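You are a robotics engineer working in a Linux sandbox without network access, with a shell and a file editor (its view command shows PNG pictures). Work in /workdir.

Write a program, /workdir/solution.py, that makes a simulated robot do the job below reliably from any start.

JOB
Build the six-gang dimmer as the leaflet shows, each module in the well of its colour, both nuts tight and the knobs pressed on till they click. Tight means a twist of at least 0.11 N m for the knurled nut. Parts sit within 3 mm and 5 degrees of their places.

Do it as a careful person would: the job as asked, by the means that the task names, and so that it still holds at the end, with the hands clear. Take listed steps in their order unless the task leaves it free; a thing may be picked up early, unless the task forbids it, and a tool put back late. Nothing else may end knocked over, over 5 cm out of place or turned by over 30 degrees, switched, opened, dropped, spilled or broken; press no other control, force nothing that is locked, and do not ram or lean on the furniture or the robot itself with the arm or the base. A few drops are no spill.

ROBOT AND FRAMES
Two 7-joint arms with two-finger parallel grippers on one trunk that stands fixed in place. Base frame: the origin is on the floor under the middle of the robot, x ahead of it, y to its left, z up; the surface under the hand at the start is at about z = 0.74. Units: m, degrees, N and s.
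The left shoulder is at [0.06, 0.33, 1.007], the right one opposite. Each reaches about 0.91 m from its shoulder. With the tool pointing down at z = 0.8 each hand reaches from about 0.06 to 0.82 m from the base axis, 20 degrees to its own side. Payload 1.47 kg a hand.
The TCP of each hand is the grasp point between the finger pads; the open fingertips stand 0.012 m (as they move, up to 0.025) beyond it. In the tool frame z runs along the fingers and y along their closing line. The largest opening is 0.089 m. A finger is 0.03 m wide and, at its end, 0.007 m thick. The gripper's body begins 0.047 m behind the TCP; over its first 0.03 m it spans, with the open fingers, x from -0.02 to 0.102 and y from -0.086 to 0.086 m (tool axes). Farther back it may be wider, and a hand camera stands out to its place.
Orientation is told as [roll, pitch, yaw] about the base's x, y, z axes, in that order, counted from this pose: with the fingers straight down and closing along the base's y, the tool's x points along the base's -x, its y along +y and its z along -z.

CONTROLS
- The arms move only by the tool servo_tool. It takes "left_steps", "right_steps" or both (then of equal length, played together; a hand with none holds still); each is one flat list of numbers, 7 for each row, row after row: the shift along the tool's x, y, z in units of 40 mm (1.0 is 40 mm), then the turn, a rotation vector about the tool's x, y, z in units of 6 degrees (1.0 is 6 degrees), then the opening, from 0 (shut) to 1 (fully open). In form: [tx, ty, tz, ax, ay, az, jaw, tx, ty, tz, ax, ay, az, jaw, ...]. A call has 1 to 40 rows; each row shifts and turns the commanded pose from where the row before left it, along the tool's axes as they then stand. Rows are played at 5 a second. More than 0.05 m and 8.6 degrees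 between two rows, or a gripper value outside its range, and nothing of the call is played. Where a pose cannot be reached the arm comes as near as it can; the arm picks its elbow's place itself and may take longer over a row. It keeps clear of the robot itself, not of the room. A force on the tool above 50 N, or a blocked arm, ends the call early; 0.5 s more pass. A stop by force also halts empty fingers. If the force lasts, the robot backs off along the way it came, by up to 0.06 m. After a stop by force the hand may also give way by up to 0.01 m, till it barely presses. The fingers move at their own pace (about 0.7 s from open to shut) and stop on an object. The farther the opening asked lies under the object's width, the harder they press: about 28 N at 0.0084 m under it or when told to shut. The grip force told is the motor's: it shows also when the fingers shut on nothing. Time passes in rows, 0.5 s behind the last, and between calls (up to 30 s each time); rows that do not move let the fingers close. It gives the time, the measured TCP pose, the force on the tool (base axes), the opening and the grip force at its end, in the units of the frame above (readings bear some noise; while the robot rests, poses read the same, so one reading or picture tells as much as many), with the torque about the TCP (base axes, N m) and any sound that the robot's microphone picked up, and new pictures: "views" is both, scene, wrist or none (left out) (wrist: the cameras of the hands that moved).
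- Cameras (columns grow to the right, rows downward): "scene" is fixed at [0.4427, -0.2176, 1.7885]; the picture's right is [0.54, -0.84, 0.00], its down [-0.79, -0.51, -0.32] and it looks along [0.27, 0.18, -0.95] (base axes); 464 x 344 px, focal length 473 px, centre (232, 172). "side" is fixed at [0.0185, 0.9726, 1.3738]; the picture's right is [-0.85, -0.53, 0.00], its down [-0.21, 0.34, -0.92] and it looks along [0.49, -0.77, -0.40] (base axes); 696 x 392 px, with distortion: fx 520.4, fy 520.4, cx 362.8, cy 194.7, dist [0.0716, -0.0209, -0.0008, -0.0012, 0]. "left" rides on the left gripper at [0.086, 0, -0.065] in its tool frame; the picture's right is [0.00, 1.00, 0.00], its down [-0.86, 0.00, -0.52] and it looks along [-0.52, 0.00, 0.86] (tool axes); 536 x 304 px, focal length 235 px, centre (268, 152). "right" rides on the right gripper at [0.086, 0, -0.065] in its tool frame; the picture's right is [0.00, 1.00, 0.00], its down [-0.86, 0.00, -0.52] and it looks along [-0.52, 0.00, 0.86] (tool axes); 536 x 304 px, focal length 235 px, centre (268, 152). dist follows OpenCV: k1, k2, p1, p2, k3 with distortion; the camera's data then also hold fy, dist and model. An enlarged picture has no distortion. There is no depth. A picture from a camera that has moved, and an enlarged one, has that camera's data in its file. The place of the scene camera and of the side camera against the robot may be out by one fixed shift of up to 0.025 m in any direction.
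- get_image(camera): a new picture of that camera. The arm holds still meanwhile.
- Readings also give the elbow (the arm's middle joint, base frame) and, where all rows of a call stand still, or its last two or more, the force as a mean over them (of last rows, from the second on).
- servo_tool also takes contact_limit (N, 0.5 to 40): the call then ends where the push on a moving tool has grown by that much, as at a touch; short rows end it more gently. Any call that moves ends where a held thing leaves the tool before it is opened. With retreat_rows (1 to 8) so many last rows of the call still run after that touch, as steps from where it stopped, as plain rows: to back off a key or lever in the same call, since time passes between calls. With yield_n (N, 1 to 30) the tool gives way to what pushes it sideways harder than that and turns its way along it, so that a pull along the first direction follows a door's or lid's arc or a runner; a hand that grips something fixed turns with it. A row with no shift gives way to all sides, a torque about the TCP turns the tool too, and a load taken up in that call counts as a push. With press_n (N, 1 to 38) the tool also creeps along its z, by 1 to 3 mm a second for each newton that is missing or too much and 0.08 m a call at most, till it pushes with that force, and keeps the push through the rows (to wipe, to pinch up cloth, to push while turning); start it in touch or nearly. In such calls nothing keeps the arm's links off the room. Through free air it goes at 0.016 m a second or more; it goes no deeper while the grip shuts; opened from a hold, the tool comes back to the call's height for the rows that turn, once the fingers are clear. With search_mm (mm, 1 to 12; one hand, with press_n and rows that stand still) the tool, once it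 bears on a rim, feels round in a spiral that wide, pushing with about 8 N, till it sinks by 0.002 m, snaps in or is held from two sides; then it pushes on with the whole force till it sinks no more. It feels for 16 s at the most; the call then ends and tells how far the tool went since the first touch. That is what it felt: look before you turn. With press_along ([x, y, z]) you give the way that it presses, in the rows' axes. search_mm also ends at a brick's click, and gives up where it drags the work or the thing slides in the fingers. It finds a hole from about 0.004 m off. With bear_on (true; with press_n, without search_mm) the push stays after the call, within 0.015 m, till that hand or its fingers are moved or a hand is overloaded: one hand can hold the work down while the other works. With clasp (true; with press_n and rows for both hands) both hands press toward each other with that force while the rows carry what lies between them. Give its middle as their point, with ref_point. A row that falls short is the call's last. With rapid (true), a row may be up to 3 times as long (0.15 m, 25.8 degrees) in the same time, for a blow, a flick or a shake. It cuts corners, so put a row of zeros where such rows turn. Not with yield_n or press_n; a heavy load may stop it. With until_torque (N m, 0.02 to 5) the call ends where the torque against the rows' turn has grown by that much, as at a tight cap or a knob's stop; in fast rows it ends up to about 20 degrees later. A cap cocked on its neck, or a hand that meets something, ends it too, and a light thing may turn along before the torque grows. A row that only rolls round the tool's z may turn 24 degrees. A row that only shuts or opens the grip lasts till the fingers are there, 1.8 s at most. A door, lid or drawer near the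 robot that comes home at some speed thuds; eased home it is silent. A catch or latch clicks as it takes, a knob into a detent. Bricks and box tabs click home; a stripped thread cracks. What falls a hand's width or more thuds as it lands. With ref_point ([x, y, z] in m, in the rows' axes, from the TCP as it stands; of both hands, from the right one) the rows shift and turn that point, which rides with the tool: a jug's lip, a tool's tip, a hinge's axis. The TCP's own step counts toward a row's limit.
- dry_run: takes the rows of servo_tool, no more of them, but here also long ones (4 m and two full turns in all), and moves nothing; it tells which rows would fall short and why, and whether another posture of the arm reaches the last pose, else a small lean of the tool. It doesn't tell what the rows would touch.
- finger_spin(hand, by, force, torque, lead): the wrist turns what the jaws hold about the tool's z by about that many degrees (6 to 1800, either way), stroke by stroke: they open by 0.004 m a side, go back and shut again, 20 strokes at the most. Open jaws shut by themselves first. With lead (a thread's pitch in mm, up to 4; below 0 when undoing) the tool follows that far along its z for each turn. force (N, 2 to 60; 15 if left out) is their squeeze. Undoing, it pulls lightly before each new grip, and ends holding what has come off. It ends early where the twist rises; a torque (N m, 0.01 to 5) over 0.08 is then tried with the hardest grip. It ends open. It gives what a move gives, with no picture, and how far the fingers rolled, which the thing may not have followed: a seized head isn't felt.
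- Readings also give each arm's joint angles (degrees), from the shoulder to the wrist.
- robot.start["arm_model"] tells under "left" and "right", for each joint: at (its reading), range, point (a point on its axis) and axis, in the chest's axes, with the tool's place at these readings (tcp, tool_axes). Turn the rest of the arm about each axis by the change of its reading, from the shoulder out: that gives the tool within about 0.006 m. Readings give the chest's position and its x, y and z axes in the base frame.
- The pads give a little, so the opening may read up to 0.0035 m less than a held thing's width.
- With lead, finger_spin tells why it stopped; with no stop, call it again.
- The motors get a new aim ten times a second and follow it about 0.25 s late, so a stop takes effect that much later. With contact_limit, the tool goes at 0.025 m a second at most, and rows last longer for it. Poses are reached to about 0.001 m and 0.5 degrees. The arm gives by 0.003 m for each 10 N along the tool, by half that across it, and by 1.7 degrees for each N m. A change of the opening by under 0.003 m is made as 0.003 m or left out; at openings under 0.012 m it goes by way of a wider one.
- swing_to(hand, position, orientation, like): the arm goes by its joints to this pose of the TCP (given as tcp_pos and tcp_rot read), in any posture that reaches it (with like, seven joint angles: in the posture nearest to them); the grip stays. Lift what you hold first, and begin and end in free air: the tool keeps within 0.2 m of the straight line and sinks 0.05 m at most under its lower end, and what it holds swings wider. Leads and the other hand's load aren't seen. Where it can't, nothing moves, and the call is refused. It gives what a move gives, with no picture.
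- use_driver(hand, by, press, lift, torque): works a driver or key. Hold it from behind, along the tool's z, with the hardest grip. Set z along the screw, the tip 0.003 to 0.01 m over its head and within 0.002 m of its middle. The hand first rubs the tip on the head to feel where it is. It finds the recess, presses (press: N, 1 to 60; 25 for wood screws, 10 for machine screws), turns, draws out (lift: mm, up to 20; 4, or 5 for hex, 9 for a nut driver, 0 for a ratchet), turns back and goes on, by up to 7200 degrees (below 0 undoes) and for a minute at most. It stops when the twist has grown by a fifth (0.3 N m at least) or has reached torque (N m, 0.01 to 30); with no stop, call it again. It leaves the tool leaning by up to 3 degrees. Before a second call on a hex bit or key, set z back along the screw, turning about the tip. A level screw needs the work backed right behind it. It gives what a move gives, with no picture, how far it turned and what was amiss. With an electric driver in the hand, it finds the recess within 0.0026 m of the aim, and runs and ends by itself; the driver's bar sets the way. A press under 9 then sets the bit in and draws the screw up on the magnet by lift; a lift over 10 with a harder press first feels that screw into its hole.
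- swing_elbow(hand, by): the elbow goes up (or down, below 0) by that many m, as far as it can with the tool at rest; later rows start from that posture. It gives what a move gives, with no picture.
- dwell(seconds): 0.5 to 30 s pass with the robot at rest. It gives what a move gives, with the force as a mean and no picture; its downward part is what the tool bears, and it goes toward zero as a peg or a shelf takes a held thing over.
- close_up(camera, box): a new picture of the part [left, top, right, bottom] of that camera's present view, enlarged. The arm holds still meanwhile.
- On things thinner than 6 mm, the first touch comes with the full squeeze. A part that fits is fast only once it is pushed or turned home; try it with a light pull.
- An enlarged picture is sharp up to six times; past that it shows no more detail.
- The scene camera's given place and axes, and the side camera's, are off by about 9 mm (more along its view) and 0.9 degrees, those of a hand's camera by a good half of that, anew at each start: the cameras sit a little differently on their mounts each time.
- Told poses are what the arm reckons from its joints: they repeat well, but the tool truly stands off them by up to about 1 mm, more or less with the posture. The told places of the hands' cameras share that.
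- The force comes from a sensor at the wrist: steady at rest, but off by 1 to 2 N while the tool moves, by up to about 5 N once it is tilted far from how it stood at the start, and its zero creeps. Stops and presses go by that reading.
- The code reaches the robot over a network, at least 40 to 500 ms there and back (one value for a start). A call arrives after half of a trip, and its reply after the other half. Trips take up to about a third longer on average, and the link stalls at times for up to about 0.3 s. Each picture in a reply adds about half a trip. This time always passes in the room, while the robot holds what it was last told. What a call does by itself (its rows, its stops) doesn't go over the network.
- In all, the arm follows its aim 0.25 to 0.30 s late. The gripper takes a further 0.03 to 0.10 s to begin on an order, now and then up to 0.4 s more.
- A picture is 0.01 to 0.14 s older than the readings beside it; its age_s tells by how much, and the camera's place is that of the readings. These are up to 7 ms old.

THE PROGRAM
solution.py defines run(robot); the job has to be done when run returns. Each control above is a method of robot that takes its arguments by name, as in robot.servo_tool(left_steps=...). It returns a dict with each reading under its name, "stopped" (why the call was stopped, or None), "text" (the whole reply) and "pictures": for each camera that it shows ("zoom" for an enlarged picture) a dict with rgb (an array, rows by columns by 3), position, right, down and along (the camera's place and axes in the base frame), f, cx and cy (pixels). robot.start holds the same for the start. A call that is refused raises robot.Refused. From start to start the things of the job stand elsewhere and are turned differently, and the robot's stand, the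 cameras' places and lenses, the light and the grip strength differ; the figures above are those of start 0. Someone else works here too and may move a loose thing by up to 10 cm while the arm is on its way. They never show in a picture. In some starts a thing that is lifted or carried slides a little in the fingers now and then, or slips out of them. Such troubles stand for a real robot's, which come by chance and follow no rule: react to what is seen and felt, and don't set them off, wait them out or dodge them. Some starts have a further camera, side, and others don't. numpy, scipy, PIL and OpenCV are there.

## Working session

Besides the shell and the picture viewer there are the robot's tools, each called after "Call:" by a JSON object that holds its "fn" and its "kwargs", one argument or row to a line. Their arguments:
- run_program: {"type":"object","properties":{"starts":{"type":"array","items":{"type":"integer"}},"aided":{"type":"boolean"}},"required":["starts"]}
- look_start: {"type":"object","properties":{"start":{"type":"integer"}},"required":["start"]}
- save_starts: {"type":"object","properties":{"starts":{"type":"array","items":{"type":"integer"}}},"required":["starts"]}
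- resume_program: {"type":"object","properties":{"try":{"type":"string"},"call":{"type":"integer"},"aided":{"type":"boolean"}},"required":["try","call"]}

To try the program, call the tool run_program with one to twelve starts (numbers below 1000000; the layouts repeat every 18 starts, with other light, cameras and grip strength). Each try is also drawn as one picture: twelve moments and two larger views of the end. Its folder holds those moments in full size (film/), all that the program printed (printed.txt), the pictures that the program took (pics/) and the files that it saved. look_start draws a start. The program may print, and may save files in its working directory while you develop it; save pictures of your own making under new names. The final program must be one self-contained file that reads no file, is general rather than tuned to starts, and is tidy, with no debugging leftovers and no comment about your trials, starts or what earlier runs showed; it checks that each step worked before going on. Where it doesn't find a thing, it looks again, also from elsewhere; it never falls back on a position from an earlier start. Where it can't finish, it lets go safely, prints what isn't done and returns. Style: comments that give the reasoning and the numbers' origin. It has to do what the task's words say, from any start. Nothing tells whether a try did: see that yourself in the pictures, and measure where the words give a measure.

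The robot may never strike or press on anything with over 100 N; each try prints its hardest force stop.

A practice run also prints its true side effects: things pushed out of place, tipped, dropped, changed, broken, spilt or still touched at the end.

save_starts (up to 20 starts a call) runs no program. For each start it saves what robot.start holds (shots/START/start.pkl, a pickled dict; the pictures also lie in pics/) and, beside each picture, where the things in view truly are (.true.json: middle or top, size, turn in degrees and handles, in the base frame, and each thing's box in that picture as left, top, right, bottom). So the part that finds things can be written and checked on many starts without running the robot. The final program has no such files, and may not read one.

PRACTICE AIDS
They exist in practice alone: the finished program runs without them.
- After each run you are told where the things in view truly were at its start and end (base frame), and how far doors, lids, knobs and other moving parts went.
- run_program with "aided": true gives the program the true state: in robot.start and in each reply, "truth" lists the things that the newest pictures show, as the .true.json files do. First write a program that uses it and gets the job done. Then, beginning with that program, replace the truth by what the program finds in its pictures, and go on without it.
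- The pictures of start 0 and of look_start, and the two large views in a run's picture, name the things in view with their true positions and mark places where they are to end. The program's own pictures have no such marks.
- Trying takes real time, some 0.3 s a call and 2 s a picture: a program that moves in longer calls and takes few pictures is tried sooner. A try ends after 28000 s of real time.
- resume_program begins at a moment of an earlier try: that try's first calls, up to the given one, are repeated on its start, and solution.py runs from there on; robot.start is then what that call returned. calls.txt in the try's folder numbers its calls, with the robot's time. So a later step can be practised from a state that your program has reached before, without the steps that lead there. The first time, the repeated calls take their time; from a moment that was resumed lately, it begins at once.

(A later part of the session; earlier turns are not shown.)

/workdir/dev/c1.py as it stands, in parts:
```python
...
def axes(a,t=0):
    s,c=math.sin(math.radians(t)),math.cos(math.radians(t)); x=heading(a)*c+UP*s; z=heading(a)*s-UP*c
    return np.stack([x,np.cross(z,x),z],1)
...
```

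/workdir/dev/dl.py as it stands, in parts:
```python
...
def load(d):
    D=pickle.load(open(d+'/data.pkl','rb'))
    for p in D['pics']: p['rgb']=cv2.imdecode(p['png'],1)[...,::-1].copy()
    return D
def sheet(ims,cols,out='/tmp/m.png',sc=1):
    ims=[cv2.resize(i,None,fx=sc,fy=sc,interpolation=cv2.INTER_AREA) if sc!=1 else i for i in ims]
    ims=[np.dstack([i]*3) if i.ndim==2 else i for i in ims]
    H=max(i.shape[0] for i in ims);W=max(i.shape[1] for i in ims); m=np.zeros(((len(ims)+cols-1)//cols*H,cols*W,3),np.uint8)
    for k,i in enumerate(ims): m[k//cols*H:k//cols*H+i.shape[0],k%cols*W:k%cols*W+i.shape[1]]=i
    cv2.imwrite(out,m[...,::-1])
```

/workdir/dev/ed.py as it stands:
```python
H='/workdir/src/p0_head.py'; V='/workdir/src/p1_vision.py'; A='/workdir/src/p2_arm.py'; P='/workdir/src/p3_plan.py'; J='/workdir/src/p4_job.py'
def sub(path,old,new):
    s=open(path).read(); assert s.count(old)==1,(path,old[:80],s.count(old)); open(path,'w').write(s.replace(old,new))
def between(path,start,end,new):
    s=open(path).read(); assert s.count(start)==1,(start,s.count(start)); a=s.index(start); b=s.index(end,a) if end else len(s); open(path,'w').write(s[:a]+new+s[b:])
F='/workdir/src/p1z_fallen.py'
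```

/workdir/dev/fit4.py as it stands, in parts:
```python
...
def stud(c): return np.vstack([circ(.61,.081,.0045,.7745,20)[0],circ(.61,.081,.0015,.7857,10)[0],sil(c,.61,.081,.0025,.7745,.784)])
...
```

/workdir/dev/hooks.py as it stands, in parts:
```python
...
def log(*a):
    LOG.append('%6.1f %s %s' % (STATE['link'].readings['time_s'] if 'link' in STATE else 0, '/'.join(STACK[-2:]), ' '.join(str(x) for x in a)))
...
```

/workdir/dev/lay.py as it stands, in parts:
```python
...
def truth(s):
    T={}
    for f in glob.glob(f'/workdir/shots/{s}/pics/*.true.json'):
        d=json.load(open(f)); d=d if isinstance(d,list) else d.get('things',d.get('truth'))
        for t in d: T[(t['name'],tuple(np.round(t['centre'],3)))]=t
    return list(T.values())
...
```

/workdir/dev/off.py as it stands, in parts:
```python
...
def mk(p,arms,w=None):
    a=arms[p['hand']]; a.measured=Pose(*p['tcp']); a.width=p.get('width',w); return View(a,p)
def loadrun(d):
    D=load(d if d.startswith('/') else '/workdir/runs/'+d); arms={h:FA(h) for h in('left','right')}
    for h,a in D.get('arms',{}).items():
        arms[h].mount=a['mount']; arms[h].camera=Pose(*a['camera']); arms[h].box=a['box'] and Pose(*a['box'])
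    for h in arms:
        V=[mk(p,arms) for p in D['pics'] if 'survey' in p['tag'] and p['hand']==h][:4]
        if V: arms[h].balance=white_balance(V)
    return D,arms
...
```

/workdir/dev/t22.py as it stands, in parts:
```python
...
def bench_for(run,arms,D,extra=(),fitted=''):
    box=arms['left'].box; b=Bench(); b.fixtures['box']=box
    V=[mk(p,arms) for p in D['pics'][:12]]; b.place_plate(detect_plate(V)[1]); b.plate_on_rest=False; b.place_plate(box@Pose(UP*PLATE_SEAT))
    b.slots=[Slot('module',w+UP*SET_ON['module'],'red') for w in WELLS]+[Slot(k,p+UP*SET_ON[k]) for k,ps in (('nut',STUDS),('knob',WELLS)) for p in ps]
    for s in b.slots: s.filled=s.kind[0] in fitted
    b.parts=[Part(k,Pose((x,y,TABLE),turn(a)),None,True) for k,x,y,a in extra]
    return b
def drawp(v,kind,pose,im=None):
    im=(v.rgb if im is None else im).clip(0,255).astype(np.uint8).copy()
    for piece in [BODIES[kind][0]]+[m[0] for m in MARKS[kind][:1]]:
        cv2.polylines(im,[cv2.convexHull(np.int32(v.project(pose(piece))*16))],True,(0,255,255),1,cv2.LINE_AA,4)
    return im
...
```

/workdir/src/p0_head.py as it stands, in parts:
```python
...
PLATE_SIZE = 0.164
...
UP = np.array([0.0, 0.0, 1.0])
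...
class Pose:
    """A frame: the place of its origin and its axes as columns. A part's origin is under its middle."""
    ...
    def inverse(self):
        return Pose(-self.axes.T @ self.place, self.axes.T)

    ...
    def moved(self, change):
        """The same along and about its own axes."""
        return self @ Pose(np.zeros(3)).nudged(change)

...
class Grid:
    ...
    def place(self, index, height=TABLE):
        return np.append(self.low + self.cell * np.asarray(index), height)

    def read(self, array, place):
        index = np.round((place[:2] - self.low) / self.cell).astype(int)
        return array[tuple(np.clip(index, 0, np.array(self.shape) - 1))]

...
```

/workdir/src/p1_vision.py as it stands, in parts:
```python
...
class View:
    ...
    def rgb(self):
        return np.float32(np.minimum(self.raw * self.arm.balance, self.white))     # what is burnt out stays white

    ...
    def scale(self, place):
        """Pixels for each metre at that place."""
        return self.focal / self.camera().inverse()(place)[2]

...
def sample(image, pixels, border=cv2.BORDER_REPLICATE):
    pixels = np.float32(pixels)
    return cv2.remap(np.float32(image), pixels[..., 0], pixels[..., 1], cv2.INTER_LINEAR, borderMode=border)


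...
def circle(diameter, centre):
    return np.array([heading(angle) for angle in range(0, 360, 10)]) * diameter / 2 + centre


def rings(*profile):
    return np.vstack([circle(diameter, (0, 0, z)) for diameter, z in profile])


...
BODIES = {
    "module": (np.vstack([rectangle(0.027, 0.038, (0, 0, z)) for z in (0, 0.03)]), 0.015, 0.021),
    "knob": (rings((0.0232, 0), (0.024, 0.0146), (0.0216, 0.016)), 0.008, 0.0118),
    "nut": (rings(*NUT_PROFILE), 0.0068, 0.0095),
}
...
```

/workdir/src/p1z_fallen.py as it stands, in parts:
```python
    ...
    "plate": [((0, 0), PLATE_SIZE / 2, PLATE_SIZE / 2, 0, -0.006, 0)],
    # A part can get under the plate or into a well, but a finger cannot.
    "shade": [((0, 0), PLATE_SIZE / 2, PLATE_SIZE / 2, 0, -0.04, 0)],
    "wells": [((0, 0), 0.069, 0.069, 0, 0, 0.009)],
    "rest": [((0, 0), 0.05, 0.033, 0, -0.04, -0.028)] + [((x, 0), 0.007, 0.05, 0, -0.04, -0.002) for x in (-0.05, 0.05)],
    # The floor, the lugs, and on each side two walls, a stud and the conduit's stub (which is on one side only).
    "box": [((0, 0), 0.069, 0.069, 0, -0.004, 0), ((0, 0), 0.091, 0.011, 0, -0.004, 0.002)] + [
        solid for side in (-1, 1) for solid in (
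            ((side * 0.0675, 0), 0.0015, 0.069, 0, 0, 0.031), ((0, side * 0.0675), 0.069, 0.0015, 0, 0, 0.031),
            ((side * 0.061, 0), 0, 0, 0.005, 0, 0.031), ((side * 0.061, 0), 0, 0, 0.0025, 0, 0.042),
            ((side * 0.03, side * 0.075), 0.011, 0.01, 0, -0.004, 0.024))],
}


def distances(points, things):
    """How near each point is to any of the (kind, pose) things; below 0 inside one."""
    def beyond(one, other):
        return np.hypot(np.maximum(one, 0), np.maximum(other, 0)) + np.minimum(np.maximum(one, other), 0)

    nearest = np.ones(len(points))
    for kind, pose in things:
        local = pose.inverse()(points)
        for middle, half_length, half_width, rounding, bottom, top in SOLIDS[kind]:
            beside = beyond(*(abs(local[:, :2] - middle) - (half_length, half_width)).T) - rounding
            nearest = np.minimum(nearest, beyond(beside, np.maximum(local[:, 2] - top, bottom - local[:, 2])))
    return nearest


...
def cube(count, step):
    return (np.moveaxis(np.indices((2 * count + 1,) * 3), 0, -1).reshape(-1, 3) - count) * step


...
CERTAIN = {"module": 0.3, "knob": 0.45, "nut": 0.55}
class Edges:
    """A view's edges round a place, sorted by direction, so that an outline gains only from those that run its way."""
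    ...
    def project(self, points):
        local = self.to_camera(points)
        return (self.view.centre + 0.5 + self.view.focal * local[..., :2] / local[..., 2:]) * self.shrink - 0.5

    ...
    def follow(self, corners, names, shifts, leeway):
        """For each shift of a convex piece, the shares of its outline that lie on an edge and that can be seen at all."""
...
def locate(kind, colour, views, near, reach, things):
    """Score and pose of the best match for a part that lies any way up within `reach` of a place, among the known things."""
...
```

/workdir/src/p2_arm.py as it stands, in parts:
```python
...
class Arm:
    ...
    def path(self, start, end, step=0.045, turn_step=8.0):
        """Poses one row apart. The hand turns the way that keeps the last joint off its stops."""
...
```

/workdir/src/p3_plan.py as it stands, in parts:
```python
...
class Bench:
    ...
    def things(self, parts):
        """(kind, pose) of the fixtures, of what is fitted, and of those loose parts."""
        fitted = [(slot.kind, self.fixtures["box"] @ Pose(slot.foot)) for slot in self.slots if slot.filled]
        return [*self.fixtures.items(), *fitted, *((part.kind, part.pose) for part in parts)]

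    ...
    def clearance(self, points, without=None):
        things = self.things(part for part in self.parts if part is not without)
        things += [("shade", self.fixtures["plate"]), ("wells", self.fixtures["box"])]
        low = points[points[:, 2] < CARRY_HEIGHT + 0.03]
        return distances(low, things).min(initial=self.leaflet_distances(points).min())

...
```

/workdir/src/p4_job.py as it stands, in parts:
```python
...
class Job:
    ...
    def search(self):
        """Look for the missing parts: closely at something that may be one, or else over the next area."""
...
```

View /tmp/m.png

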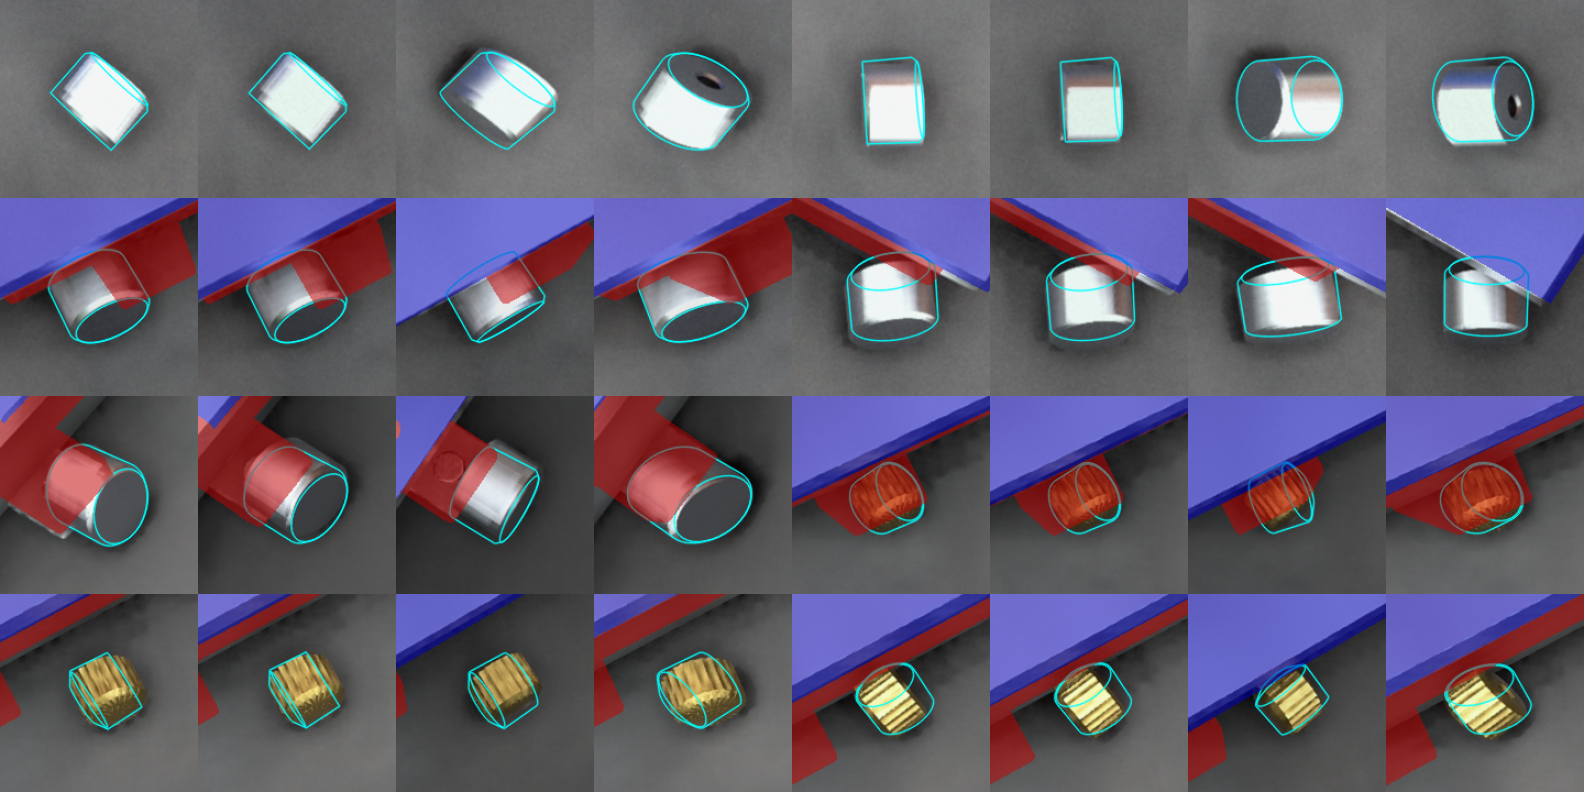

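```bash
cd /workdir/dev; cat > t29.py <<'E'
from t22 import *
import glob,os
ims=[]
runs=[os.path.basename(r) for r in sorted(glob.glob('../runs/03[4-7]_*'))]
for run in runs[::2]:
    try: D,arms=loadrun(run)
    except Exception as e: continue
    V=[mk(p,arms) for p in D['pics'][12:26]]
    out=[]
    for side in (-1,1):
        vals=[]
        for v in V:
            box=v.arm.box
            a=sample(np.log(v.rgb.mean(2)+10),v.project(box(np.array([[(side*0.03,side*0.078,0.012),(-side*0.03,side*0.078,0.012)]]))))[0]
            vals.append(a[0]-a[1])
        out.append((np.median(vals),np.mean(np.abs(vals))))
    print(run,np.round(out,2).tolist())
    v=V[2]; im=v.rgb.clip(0,255).astype(np.uint8).copy()
    for side in (-1,1): cv2.circle(im,tuple(np.int32(v.project(v.arm.box((side*0.03,side*0.078,0.012))))),3,(255,0,0) if side<0 else (0,255,0),-1)
    ims.append(im)
sheet(ims,4,sc=0.75)
E
python t29.py
```

```text
034_start100 [[-0.019999999552965164, 0.23999999463558197], [0.009999999776482582, 0.05000000074505806]]
034_start103 [[-0.05999999865889549, 0.12999999523162842], [-0.009999999776482582, 0.10000000149011612]]
035_start216 [[-0.029999999329447746, 0.09000000357627869], [0.05999999865889549, 0.10999999940395355]]
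035_start241 [[-0.029999999329447746, 0.11999999731779099], [0.009999999776482582, 0.10000000149011612]]
035_start272 [[-0.12999999523162842, 0.27000001072883606], [0.009999999776482582, 0.17000000178813934]]
036_start111 [[-0.05999999865889549, 0.12999999523162842], [0.03999999910593033, 0.07999999821186066]]
036_start113 [[-0.029999999329447746, 0.1899999976158142], [0.019999999552965164, 0.17000000178813934]]
036_start251 [[-0.10999999940395355, 0.20999999344348907], [-0.0, 0.05000000074505806]]
037_start111 [[-0.03999999910593033, 0.11999999731779099], [0.03999999910593033, 0.18000000715255737]]
037_start251 [[-0.15000000596046448, 0.23000000417232513], [0.009999999776482582, 0.05999999865889549]]
```

View /tmp/m.png

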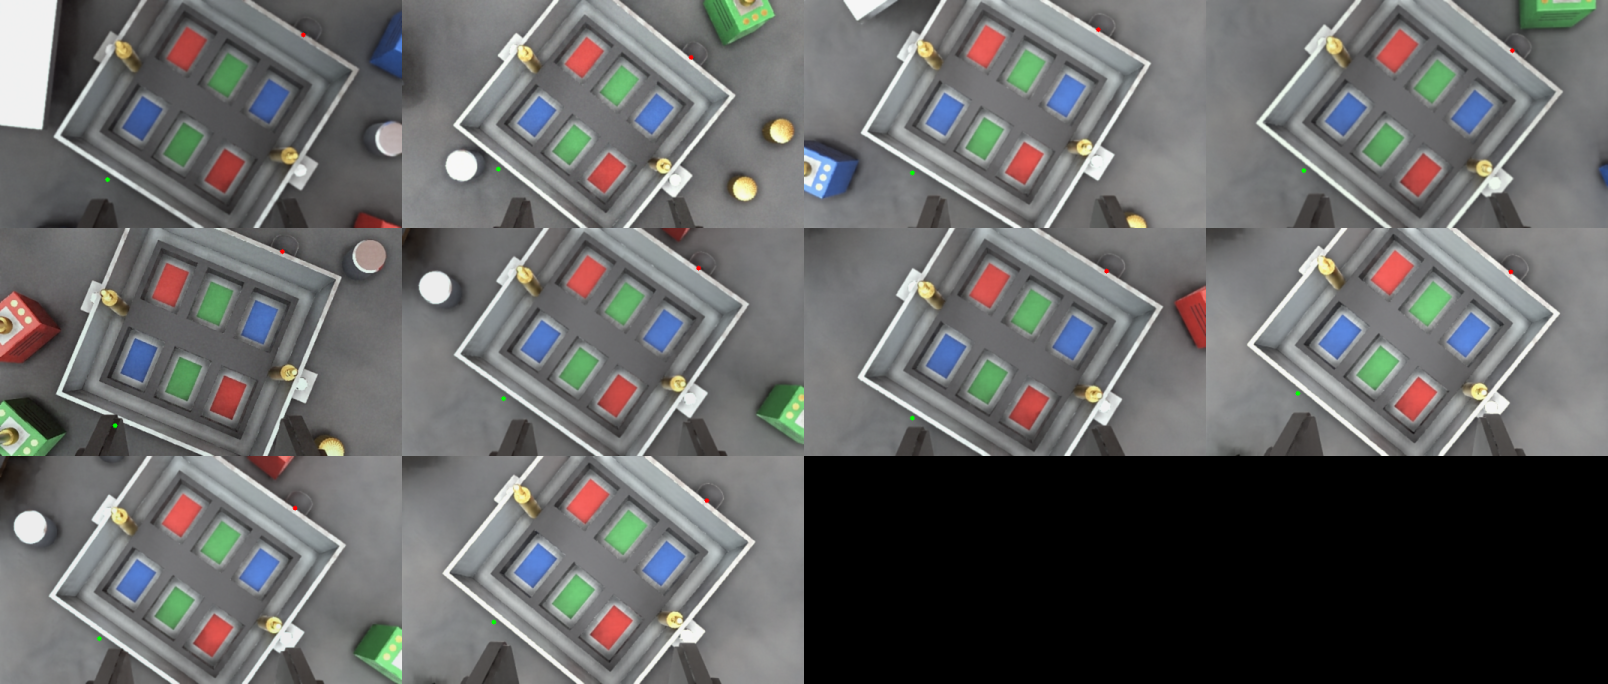

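```bash
cd /workdir/dev; cat > e10.py <<'E'
from ed import *
between(F,'''    # A part can get under the plate or into a well''','''def distances''','''    "rest": [((0, 0), 0.05, 0.033, 0, -0.04, -0.028)] + [((x, 0), 0.007, 0.05, 0, -0.04, -0.002) for x in (-0.05, 0.05)],
    # The floor, the lugs, and on each side two walls and a stud.
    "box": [((0, 0), 0.069, 0.069, 0, -0.004, 0), ((0, 0), 0.091, 0.011, 0, -0.004, 0.002)] + [
        solid for side in (-1, 1) for solid in (
            ((side * 0.0675, 0), 0.0015, 0.069, 0, 0, 0.031), ((0, side * 0.0675), 0.069, 0.0015, 0, 0, 0.031),
            ((side * 0.061, 0), 0, 0, 0.005, 0, 0.031), ((side * 0.061, 0), 0, 0, 0.0025, 0, 0.042))],
    # A part may lie where no finger should go: under the plate, in a well, or on either side at the one conduit stub's place.
    "shade": [((0, 0), PLATE_SIZE / 2, PLATE_SIZE / 2, 0, -0.04, 0)],
    "nooks": [((0, 0), 0.069, 0.069, 0, 0, 0.009)] + [((side * 0.03, side * 0.075), 0.011, 0.01, 0, -0.004, 0.024) for side in (-1, 1)],
}


''')
sub(P,'("wells", self.fixtures["box"])','("nooks", self.fixtures["box"])')
E
python e10.py; cat > t30.py <<'E'
from t22 import *
import glob,os
from multiprocessing import Pool
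cv2.setNumThreads(1)
def one(run):
    try: D,arms=loadrun(run)
    except Exception: return []
    out=[]; b=bench_for(run,arms,D,[],'m'); stub=b.fixtures['box']((-0.03,-0.078,0.008))
    for i,p in enumerate(D['pics']):
        if not p.get('located'): continue
        V=[mk(q,arms) for q in D['pics'][i:i+4]]
        if sum(((v.project(stub)>20)&(v.project(stub)<(516,284))).all() for v in V)<4 or len(out)>=5: continue
        s,q=locate('knob',None,V,stub,0.012,b.things([]))
        print(run,i,'%.2f scale %.0f'%(s,V[1].scale(stub)),np.round(b.fixtures['box'].inverse()(q(UP*.008))*1000),flush=True)
        u=[np.int32(np.clip(v.project(stub),60,(476,244))) for v in V]
        out.append([drawp(v,'knob',q)[w[1]-60:w[1]+60,w[0]-60:w[0]+60] for v,w in zip(V,u)])
    return out
if __name__=='__main__':
    runs=[os.path.basename(r) for r in sorted(glob.glob('../runs/03[67]_*'))]
    with Pool(2) as P: R=[x for o in P.imap(one,runs) for x in o]
    sheet([im for r in R for im in r],12,sc=1.1)
E
time python t30.py
```

```text
036_start112 354 0.29 scale 1078 [-19. -82.  48.]
036_start113 254 0.44 scale 2727 [-27. -78.  12.]
036_start112 487 0.29 scale 1077 [-16. -84.  45.]
036_start240 335 0.34 scale 1088 [-28. -76.   7.]
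036_start251 495 0.29 scale 1084 [-20. -78.  13.]
036_start270 155 0.30 scale 1111 [-32. -78.   8.]
036_start251 599 0.29 scale 1087 [-27. -77.   8.]
036_start270 402 0.26 scale 1109 [-32. -78.   8.]
037_start111 267 0.33 scale 1100 [-17. -86.  47.]
037_start112 197 0.44 scale 1096 [-48. -90.   8.]
037_start111 271 0.47 scale 2854 [-30. -77.   8.]
037_start112 220 0.38 scale 2923 [-32. -76.  11.]
037_start111 275 0.46 scale 2938 [-29. -78.   8.]
037_start111 279 0.46 scale 2904 [-12. -88.  12.]
real	1m0.340s
user	1m48.601s
sys	0m2.466s
```

View /tmp/m.png

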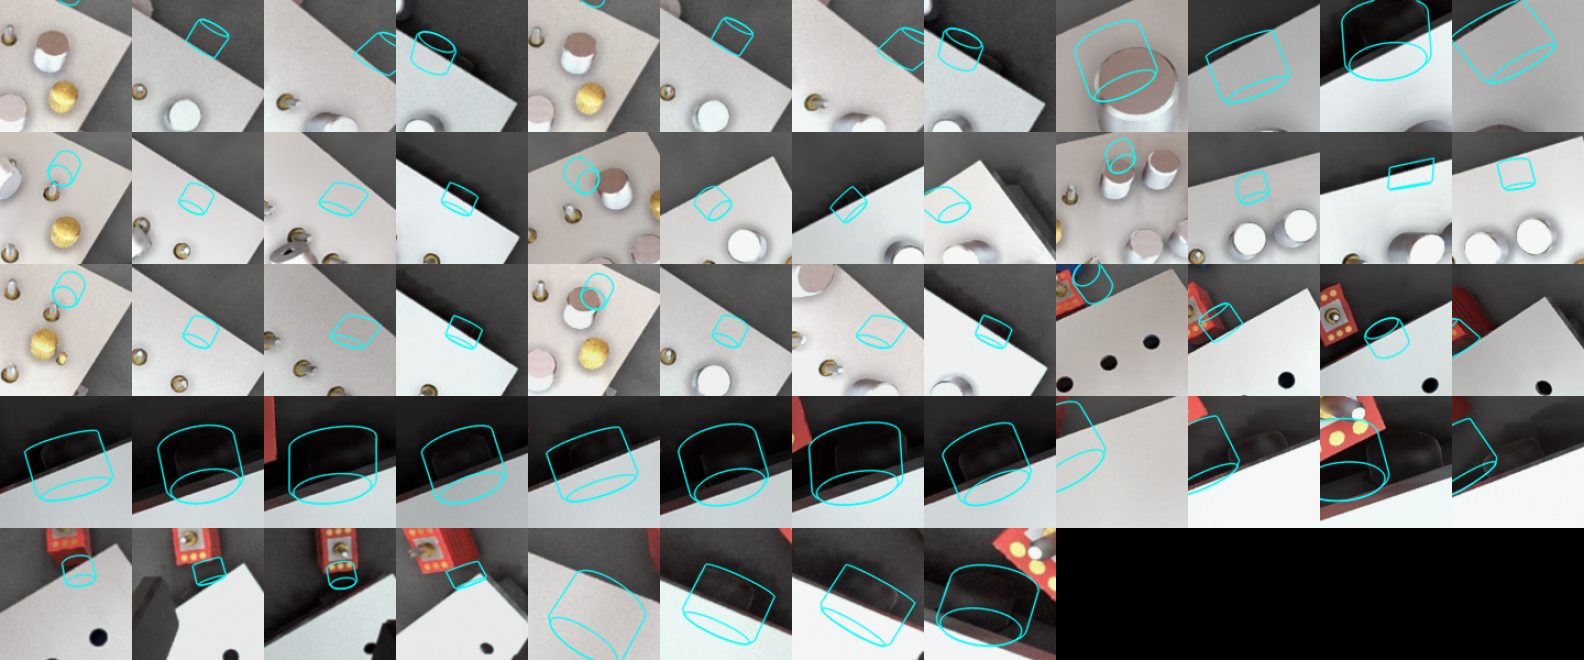

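```bash
cd /workdir; python - <<'E'
import json,glob
out={}
for f in glob.glob('shots/*/**/*scene*.true.json',recursive=True)+glob.glob('pics/**/*scene*.true.json',recursive=True):
    T=json.load(open(f))
    T=T if isinstance(T,list) else T.get('things',T)
    for t in T:
        if 'box' in t.get('name',''): out[f]=(t['name'],t.get('turn',t.get('turn_deg',t)))
print(len(out)); print(list(out.items())[:2]); print(sorted(set(round(v[1]) for v in out.values() if not isinstance(v[1],dict))))
E
```

```text
0
[]
[]
```

```bash
cd /workdir; ls shots | head -5; ls -R shots/200 | head; cat dev/lay.py | head -30; python - <<'E'
import json,glob
f=sorted(glob.glob('/workdir/shots/200/**/*.true.json',recursive=True))[0]; print(f); print(open(f).read()[:1500])
E
```

```text
0
1
10
1000
1001
shots/200:
pics
start.pkl

shots/200/pics:
000_left.json
000_left.png
000_left.true.json
000_right.json
000_right.png
import json,glob,numpy as np,cv2,pickle
def truth(s):
    T={}
    for f in glob.glob(f'/workdir/shots/{s}/pics/*.true.json'):
        d=json.load(open(f)); d=d if isinstance(d,list) else d.get('things',d.get('truth'))
        for t in d: T[(t['name'],tuple(np.round(t['centre'],3)))]=t
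    return list(T.values())
if __name__=='__main__':
    ims=[]
    for s in range(18):
        d=pickle.load(open(f'/workdir/shots/{s}/start.pkl','rb')); p=d['pictures']['scene']
        X,Y=np.meshgrid(np.arange(1.06,0.28,-0.003),np.arange(0.62,-0.66,-0.003),indexing='ij'); P=np.dstack([X,Y,np.full_like(X,0.755)])-p['position']
        z=P@p['along']; u=p['cx']+p['f']*(P@p['right'])/z; v=p['cy']+p['f']*(P@p['down'])/z
        im=cv2.remap(p['rgb'],np.float32(u),np.float32(v),cv2.INTER_LINEAR)[...,::-1].copy()
        for t in truth(s):
            c=t['centre']; col={'dimmer module':(0,255,255),'knurled nut':(0,128,255),'dimmer knob':(255,0,255)}.get(t['name'],(255,255,0))
            cv2.circle(im,(int((0.62-c[1])/0.003),int((1.06-c[0])/0.003)),7,col,1)
        for sy in(1,-1): cv2.circle(im,(int((0.62-0.33*sy)/0.003),int((1.06-0.06)/0.003)),int(0.70/0.003),(0,255,0),1)
        cv2.putText(im,str(s),(3,16),0,0.6,(0,255,255),2); ims.append(im)
    m=np.vstack([np.hstack(ims[i*4:i*4+4]+[ims[0]*0]*(4-len(ims[i*4:i*4+4]))) for i in range(5)]); cv2.imwrite('/tmp/m.png',m)
/workdir/shots/200/pics/000_left.true.json
{"time_s": 0.0, "things": [{"name": "dimmer module", "centre": [0.463, -0.088, 0.762], "size": [0.027, 0.038, 0.045], "yaw": -123.0, "tilt": 0, "foot_top_z": [0.74, 0.785], "box": [153, 105, 181, 136]}, {"name": "dimmer module", "centre": [0.684, -0.334, 0.762], "size": [0.027, 0.038, 0.045], "yaw": -167.0, "tilt": 0, "foot_top_z": [0.74, 0.785], "box": [60, 202, 91, 224]}, {"name": "dimmer module", "centre": [0.758, -0.25, 0.762], "size": [0.027, 0.038, 0.045], "yaw": -60.0, "tilt": 0, "foot_top_z": [0.74, 0.785]}, {"name": "dimmer module", "centre": [0.618, 0.038, 0.762], "size": [0.027, 0.038, 0.045], "yaw": 62.0, "tilt": 0, "foot_top_z": [0.74, 0.785], "box":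 [234, 177, 255, 203]}, {"name": "dimmer module", "centre": [0.554, 0.007, 0.762], "size": [0.027, 0.038, 0.045], "yaw": -20.0, "tilt": 0, "foot_top_z": [0.74, 0.785], "box": [215, 152, 239, 177]}, {"name": "dimmer module", "centre": [0.912, -0.525, 0.762], "size": [0.027, 0.038, 0.045], "yaw": -158.0, "tilt": 0, "foot_top_z": [0.74, 0.785], "box": [26, 264, 53, 285]}, {"name": "faceplate", "centre": [0.692, 0.184, 0.775], "size": [0.163, 0.163, 0.006], "yaw": -108.0, "tilt": 0, "foot_top_z": [0.772, 0.778], "box": [265, 185, 366, 254]}, {"name": "knurled nut", "centre": [0.624, -0.196, 0.747], "size": [0.018, 0.018, 0.014], "yaw": 76.0, "tilt": 0, "foot_top_z": [0.74, 0.753], "box": [128, 184, 139, 194]}, {"name": "knurled nut", "centre": [0.805, -0.055, 0.747], "size": [0.018, 0.018, 0.014], "yaw": 78.0, "tilt": 0, 
```

```bash
cd /workdir/dev; python - <<'E'
from lay import *
import os
ys={}
for s in sorted(map(int,os.listdir('../shots'))):
    for t in truth(s):
        if t['name'] not in('dimmer module','knurled nut','dimmer knob','faceplate'): ys.setdefault(t['name'],{}).setdefault(s%18,set()).add(t['yaw'])
for k,v in ys.items(): print(k,{a:sorted(b) for a,b in sorted(v.items())})
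E
```

```text
plate rest {0: [-115.0], 1: [-105.0], 2: [-108.0], 3: [-79.0], 4: [-55.0], 5: [-124.0], 6: [-126.0], 7: [-79.0], 8: [-76.0], 9: [-112.0], 10: [-64.0], 11: [-75.0], 12: [-78.0], 13: [-115.0], 14: [-97.0], 15: [-115.0], 16: [-115.0], 17: [-119.0]}
```

```bash
cd /workdir/dev; python - <<'E'
from off import *
import glob,os,re
ys={}
for r in sorted(glob.glob('../runs/*')):
    f=r+'/log.txt'
    if os.path.exists(f):
        m=re.search(r'(CALIB|box).*',open(f).read())
        if m: ys.setdefault(int(r.split('start')[1])%18,m.group(0)[:150])
for k in sorted(ys): print(k,ys[k])
E
cat > e11.py <<'E'
from ed import *
between(F,'''    # The floor, the lugs, and on each side two walls and a stud.''','''def distances''','''    # The floor, the lugs, the conduit's stub on the side away from the robot, and to each side two walls and a stud.
    "box": [((0, 0), 0.069, 0.069, 0, -0.004, 0), ((0, 0), 0.091, 0.011, 0, -0.004, 0.002),
            ((-0.03, -0.075), 0.011, 0.01, 0, -0.004, 0.024)] + [
        solid for side in (-1, 1) for solid in (
            ((side * 0.0675, 0), 0.0015, 0.069, 0, 0, 0.031), ((0, side * 0.0675), 0.069, 0.0015, 0, 0, 0.031),
            ((side * 0.061, 0), 0, 0, 0.005, 0, 0.031), ((side * 0.061, 0), 0, 0, 0.0025, 0, 0.042))],
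    # A part can get under the plate or into a well, but a finger cannot.
    "shade": [((0, 0), PLATE_SIZE / 2, PLATE_SIZE / 2, 0, -0.04, 0)],
    "wells": [((0, 0), 0.069, 0.069, 0, 0, 0.009)],
}


''')
sub(P,'("nooks", self.fixtures["box"])','("wells", self.fixtures["box"])')
E
python e11.py
cat > t31.py <<'E'
from t22 import *
for run,I in (('037_start112',(86,94,102,287,369)),('037_start251',(69,)),('037_start111',(181,382,390)),('036_start113',(159,))):
  D,arms=loadrun(run); b=bench_for(run,arms,D,[],'')
  for i in I:
    V=[mk(p,arms) for p in D['pics'][i:i+4]]; L=D['pics'][i]['located'][0]; old=Pose(*L['pose']); c=old(UP*.008); kind=L['kind']
    s,q=locate(kind,None,V,c,0.028,b.things([])); print(i,kind,'%.2f'%s,q.axes[:,2],np.round(q(UP*.008)*1000))
    h=BODIES[kind][1]; m=q@Pose(UP*h); E=[Edges(v,m.place,b.things([])) for v in V]
    for p in (m,m.moved(np.array([0,0,0,0,np.pi,0]))):
        row=[]
        for e in E:
            t=e.camera-p.place; cs=t@p.axes[:,2]/np.linalg.norm(t)
            if cs<-0.15:
                row.append('cos %.2f:'%cs+' '.join('%s%.1f %.2f/%.2f'%(n[0],d*1000,*[(lambda f:f[:,np.argmax(f[0]-.3*f[1])])(e.follow(p(rings((d,0))-UP*h),[n],cube(2,0.0006),0.0003))][0]) for n in ('any','hole') for d in (0.006,0.0075)))
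        print('   ',*row,sep='\n      ')
E
python t31.py
```

```text
0 box q 1.00 [606.6, 23.9, 732.2] yaw 90.1 d [2.1, 5.3, -11.8] [0.2, -0.1, -1.9]
1 box q 1.00 [613.8, 22.4, 733.7] yaw 90.5 d [0.3, -1.8, -10.3] [-0.9, -0.3, -1.5]
2 box q 1.00 [663.6, -76.5, 740.0] yaw 90.5 d [-0.4, 0.4, -4.0] [-0.3, 0.1, -1.5]
3 box q 0.47 [616.5, 66.3, 743.2] yaw 90.5 d [0.3, -0.5, -0.8] [-0.4, 0.0, -1.5]
4 box q 1.00 [605.9, 21.6, 741.5] yaw 90.0 d [-0.5, 2.1, -2.5] [-0.4, 0.1, 2.0]
5 box q 1.00 [611.7, 15.8, 747.2] yaw 90.4 d [-0.1, 2.3, 3.2] [-0.5, -0.1, -1.6]
6 box q 1.00 [616.1, 20.6, 737.8] yaw 89.8 d [0.6, -0.1, -6.2] [-1.3, -0.3, 1.8]
7 box q 0.99 [609.1, 128.8, 762.3] yaw 90.3 d [0.9, 0.9, 18.3] [-0.3, -0.4, -1.7]
8 box q 1.00 [609.3, 119.8, 747.6] yaw 90.1 d [-0.3, 2.7, 3.6] [-0.3, -0.3, 2.1]
9 box q 1.00 [613.2, 18.7, 743.2] yaw 89.8 d [0.7, 0.8, -0.8] [-0.5, -0.5, 1.8]
10 box q 0.99 [612.6, 14.5, 736.2] yaw 90.3 d [0.5, 1.4, -7.8] [-0.5, -0.3, -1.7]
11 box q 1.00 [659.2, -29.8, 732.5] yaw 90.3 d [0.2, -1.2, -11.5] [-0.7, 0.0, -1.7]
12 box q 0.99 [657.0, -29.8, 740.1] yaw 91.0 d [0.2, -1.0, -3.9] [-0.5, -0.1, -1.0]
13 box q 1.00 [612.7, 118.4, 739.0] yaw 89.5 d [0.2, 5.3, -5.0] [-0.3, 0.1, 1.5]
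14 box q 1.00 [611.4, 119.0, 734.7] yaw 89.9 d [1.0, -1.4, -9.3] [-0.2, 0.2, 1.9]
15 box q 1.00 [611.1, 25.0, 737.7] yaw 90.0 d [1.0, 0.8, -6.3] [-0.4, -0.4, -2.0]
16 box q 0.54 [614.0, -79.8, 745.8] yaw 89.8 d [0.0, 4.0, 1.8] [-0.4, 0.5, 1.8]
17 box q 1.00 [606.0, 114.5, 747.9] yaw 89.7 d [0.4, 2.1, 3.9] [-0.3, 0.3, 1.7]
86 knob 0.71 [ 1.    0.02 -0.  ] [419. -34. 752.]
   
      cos -0.16:a6.0 0.56/1.00 a7.5 0.54/1.00 h6.0 0.39/1.00 h7.5 0.39/1.00
   
      cos -0.50:a6.0 0.85/1.00 a7.5 0.73/1.00 h6.0 0.86/1.00 h7.5 0.71/1.00
94 knob 0.74 [ 0.67 -0.75  0.  ] [407. -43. 752.]
   
      cos -0.54:a6.0 0.15/1.00 a7.5 0.16/1.00 h6.0 0.12/1.00 h7.5 0.10/1.00
   
      cos -0.49:a6.0 0.82/1.00 a7.5 0.75/1.00 h6.0 0.81/1.00 h7.5 0.63/1.00
102 knob 0.75 [ 1.   -0.06 -0.  ] [393. -42. 752.]
   
      cos -0.17:a6.0 0.74/1.00 a7.5 0.74/1.00 h6.0 0.54/1.00 h7.5 0.52/1.00
   
      cos -0.56:a6.0 0.12/1.00 a7.5 0.12/1.00 h6.0 0.08/1.00 h7.5 0.06/1.00
287 knob 0.74 [ 0.99 -0.1   0.  ] [531.  66. 752.]
   
      cos -0.45:a6.0 0.53/1.00 a7.5 0.51/1.00 h6.0 0.40/1.00 h7.5 0.42/1.00
      cos -0.43:a6.0 0.57/1.00 a7.5 0.55/1.00 h6.0 0.39/1.00 h7.5 0.38/1.00
      cos -0.20:a6.0 0.22/1.00 a7.5 0.20/1.00 h6.0 0.03/1.00 h7.5 0.02/1.00
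      cos -0.41:a6.0 0.58/1.00 a7.5 0.59/1.00 h6.0 0.43/1.00 h7.5 0.41/1.00
   
369 knob 0.64 [ 0.79  0.61 -0.  ] [526. -42. 752.]
   
      cos -0.40:a6.0 0.42/1.00 a7.5 0.42/1.00 h6.0 0.35/1.00 h7.5 0.35/1.00
      cos -0.40:a6.0 0.44/1.00 a7.5 0.45/1.00 h6.0 0.36/1.00 h7.5 0.37/1.00
      cos -0.23:a6.0 0.75/1.00 a7.5 0.70/1.00 h6.0 0.41/1.00 h7.5 0.42/1.00
      cos -0.34:a6.0 0.61/1.00 a7.5 0.54/1.00 h6.0 0.39/1.00 h7.5 0.40/1.00
   
69 knob 0.46 [ 0. -1. -0.] [613.  18. 752.]
   
   
      cos -0.58:a6.0 0.25/1.00 a7.5 0.26/1.00 h6.0 0.03/1.00 h7.5 0.02/1.00
      cos -0.47:a6.0 0.33/1.00 a7.5 0.31/1.00 h6.0 0.14/1.00 h7.5 0.20/1.00
      cos -0.59:a6.0 0.06/1.00 a7.5 0.06/1.00 h6.0 0.04/1.00 h7.5 0.03/1.00
181 nut 0.86 [-0.99 -0.13 -0.  ] [525.  96. 749.]
   
   
      cos -0.40:a6.0 0.46/1.00 a7.5 0.45/1.00 h6.0 0.35/1.00 h7.5 0.34/1.00
      cos -0.37:a6.0 0.49/1.00 a7.5 0.50/1.00 h6.0 0.42/1.00 h7.5 0.43/1.00
      cos -0.15:a6.0 0.71/1.00 a7.5 0.71/1.00 h6.0 0.45/1.00 h7.5 0.49/1.00
      cos -0.47:a6.0 0.48/1.00 a7.5 0.51/1.00 h6.0 0.31/1.00 h7.5 0.36/1.00
382 nut 0.81 [ 1.   -0.02 -0.  ] [516.  61. 749.]
   
      cos -0.45:a6.0 0.58/1.00 a7.5 0.56/1.00 h6.0 0.39/1.00 h7.5 0.39/1.00
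      cos -0.42:a6.0 0.61/1.00 a7.5 0.56/1.00 h6.0 0.39/1.00 h7.5 0.38/1.00
      cos -0.18:a6.0 0.68/1.00 a7.5 0.66/1.00 h6.0 0.45/1.00 h7.5 0.49/1.00
      cos -0.45:a6.0 0.60/1.00 a7.5 0.57/1.00 h6.0 0.42/1.00 h7.5 0.43/1.00
   
390 nut 0.81 [-0.14  0.99 -0.  ] [526.  66. 749.]
   
      cos -0.26:a6.0 0.73/1.00 a7.5 0.70/1.00 h6.0 0.46/1.00 h7.5 0.48/1.00
   
      cos -0.23:a6.0 0.63/1.00 a7.5 0.63/1.00 h6.0 0.39/1.00 h7.5 0.44/1.00
159 nut 0.84 [-0.98 -0.19  0.  ] [575. 205. 749.]
   
      cos -0.46:a6.0 0.00/0.00 a7.5 0.00/0.00 h6.0 0.00/0.00 h7.5 0.00/0.00
   
      cos -0.29:a6.0 0.63/1.00 a7.5 0.60/1.00 h6.0 0.48/1.00 h7.5 0.49/1.00
```

```bash
cd /workdir/dev; cat > t32.py <<'E'
from t22 import *
import glob,os,pickle
from multiprocessing import Pool
cv2.setNumThreads(1)
def one(run):
    try: D,arms=loadrun(run)
    except Exception: return []
    out=[]
    for i,p in enumerate(D['pics']):
        for L in p.get('located',[]):
            kind=L['kind']; old=Pose(*L['pose']); h=BODIES[kind][1]; c=old(UP*h); V=[mk(q,arms) for q in D['pics'][i:i+4]]
            if kind=='module' or L['score']<CERTAIN[kind] or V[1].scale(c)<1500: continue
            b=bench_for(run,arms,D,[],'m'); m=old@Pose(UP*h); E=[Edges(v,m.place,b.things([])) for v in V]; ev={}
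            for n,d,base in (('hole',0.006,.5),('any',0.0075,.62),('hole',0.0075,.5)):
                t2=[]
                for q in (m,m.moved(np.array([0,0,0,0,np.pi,0]))):
                    tot=np.zeros(125)
                    for e in E:
                        t=e.camera-q.place; cs=t@q.axes[:,2]/np.linalg.norm(t)
                        if cs<-0.15: tot+=(1,-base)@e.follow(q(rings((d,0))-UP*h),[n],cube(2,0.0006),0.0003)
                    t2.append(tot.max())
                ev[n,d]=t2
            u=[np.int32(np.clip(v.project(c),60,(476,244))) for v in V]
            out.append(dict(run=run,i=i,kind=kind,ev=ev,tilt=old.tilt,ims=[drawp(v,kind,old)[w[1]-60:w[1]+60,w[0]-60:w[0]+60] for v,w in zip(V,u)]))
    return out
if __name__=='__main__':
    runs=[os.path.basename(r) for r in sorted(glob.glob('../runs/03[5-7]_*'))]
    with Pool(2) as P: R=[x for o in P.imap(one,runs) for x in o]
    pickle.dump(R,open('/tmp/R2.pkl','wb'))
    ims=[]
    for r in R:
        bad=[k for k,v in r['ev'].items() if v[0]<v[1]]
        if bad:
            print(len(ims)//4,r['run'],r['i'],r['kind'],round(r['tilt']),[np.round(v,2).tolist() for v in r['ev'].values()]); ims+=r['ims']
    print(len(R)); sheet(ims,12,sc=1.1)
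E
time python t32.py
```

```text
0 036_start111 309 knob 90 [[-0.46, 0.0], [-0.54, 0.0], [-0.46, 0.0]]
1 036_start111 343 knob 90 [[-0.46, 0.0], [-0.54, 0.0], [-0.45, 0.0]]
2 036_start111 398 knob 90 [[-0.33, 0.1], [-0.3, 0.07], [-0.21, 0.12]]
3 036_start111 437 knob 90 [[-0.26, 0.05], [-0.31, 0.05], [-0.2, 0.06]]
4 036_start111 473 knob 90 [[-0.43, 0.0], [-0.52, 0.0], [-0.41, 0.0]]
5 036_start111 492 knob 90 [[-0.45, 0.0], [-0.54, 0.0], [-0.45, 0.0]]
6 036_start111 530 knob 90 [[-0.45, 0.0], [-0.53, 0.0], [-0.42, 0.0]]
7 036_start111 549 knob 90 [[-0.45, 0.0], [-0.52, 0.0], [-0.41, 0.0]]
8 036_start111 587 knob 90 [[-0.46, 0.0], [-0.53, 0.0], [-0.44, 0.0]]
9 036_start111 644 knob 90 [[-0.45, 0.0], [-0.52, 0.0], [-0.41, 0.0]]
10 036_start111 663 knob 90 [[-0.46, 0.0], [-0.55, 0.0], [-0.45, 0.0]]
11 036_start111 682 knob 90 [[-0.46, 0.0], [-0.54, 0.0], [-0.46, 0.0]]
12 036_start111 701 knob 90 [[-0.46, 0.0], [-0.5, 0.0], [-0.39, 0.0]]
13 036_start111 720 knob 90 [[-0.46, 0.0], [-0.53, 0.0], [-0.43, 0.0]]
14 036_start111 758 knob 90 [[-0.45, 0.0], [-0.54, 0.0], [-0.43, 0.0]]
15 036_start111 777 knob 90 [[-0.45, 0.0], [-0.54, 0.0], [-0.46, 0.0]]
16 036_start111 815 knob 90 [[-0.45, 0.0], [-0.54, 0.0], [-0.43, 0.0]]
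17 036_start251 559 knob 90 [[-0.46, 0.0], [-0.53, 0.0], [-0.43, 0.0]]
18 036_start251 591 knob 90 [[-0.46, 0.0], [-0.49, 0.0], [-0.41, 0.0]]
19 036_start251 637 knob 90 [[-0.22, 0.0], [-0.38, 0.0], [-0.25, 0.0]]
20 037_start111 271 knob 126 [[-0.02, 0.0], [-0.23, 0.0], [-0.02, 0.0]]
21 037_start111 275 knob 159 [[-0.43, 0.0], [-0.32, 0.0], [-0.52, 0.0]]
22 037_start111 279 knob 128 [[-0.81, 0.0], [-0.78, 0.0], [-0.86, 0.0]]
23 037_start111 295 knob 150 [[-0.37, 0.0], [-0.23, 0.0], [-0.44, 0.0]]
24 037_start111 314 knob 90 [[-0.48, 0.0], [-0.39, 0.0], [-0.37, 0.0]]
25 037_start111 318 knob 143 [[-0.36, 0.0], [-0.33, 0.0], [-0.35, 0.0]]
26 037_start111 338 knob 123 [[-1.3, 0.0], [-0.91, 0.0], [-1.35, 0.0]]
27 037_start111 398 knob 96 [[-0.01, 0.09], [0.42, 0.09], [-0.01, -0.0]]
28 037_start112 86 knob 90 [[-0.14, 0.35], [-0.14, 0.11], [-0.13, 0.2]]
29 037_start112 90 knob 180 [[-0.24, 0.0], [-0.26, 0.0], [0.06, 0.0]]
30 037_start112 94 knob 90 [[-0.39, 0.25], [-0.47, 0.09], [-0.4, 0.05]]
31 037_start112 98 knob 180 [[-0.27, 0.0], [-0.23, 0.0], [-0.05, 0.0]]
32 037_start112 112 knob 132 [[-0.35, 0.0], [0.25, 0.0], [-0.31, 0.0]]
33 037_start112 201 knob 145 [[-0.38, 0.0], [-0.28, 0.0], [-0.38, 0.0]]
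34 037_start112 220 knob 151 [[-0.35, 0.0], [-0.25, 0.0], [-0.48, 0.0]]
35 037_start112 236 knob 90 [[-0.43, 0.0], [-0.51, 0.0], [-0.42, 0.0]]
36 037_start112 248 knob 180 [[0.04, 0.0], [-0.12, 0.0], [0.16, 0.0]]
37 037_start112 295 knob 90 [[-0.43, 0.27], [-0.52, 0.17], [-0.44, 0.13]]
38 037_start112 299 knob 180 [[-0.12, 0.0], [0.25, 0.0], [0.58, 0.0]]
39 037_start112 303 knob 90 [[-0.44, 0.27], [-0.51, 0.14], [-0.44, 0.06]]
40 037_start112 307 knob 180 [[-0.11, 0.0], [0.32, 0.0], [0.67, 0.0]]
41 037_start112 369 knob 90 [[-0.74, 0.0], [-0.59, 0.0], [-0.69, 0.0]]
42 037_start112 373 knob 180 [[-0.02, 0.0], [0.1, 0.0], [0.43, 0.0]]
203
real	3m11.034s
user	6m6.863s
sys	0m5.072s
```

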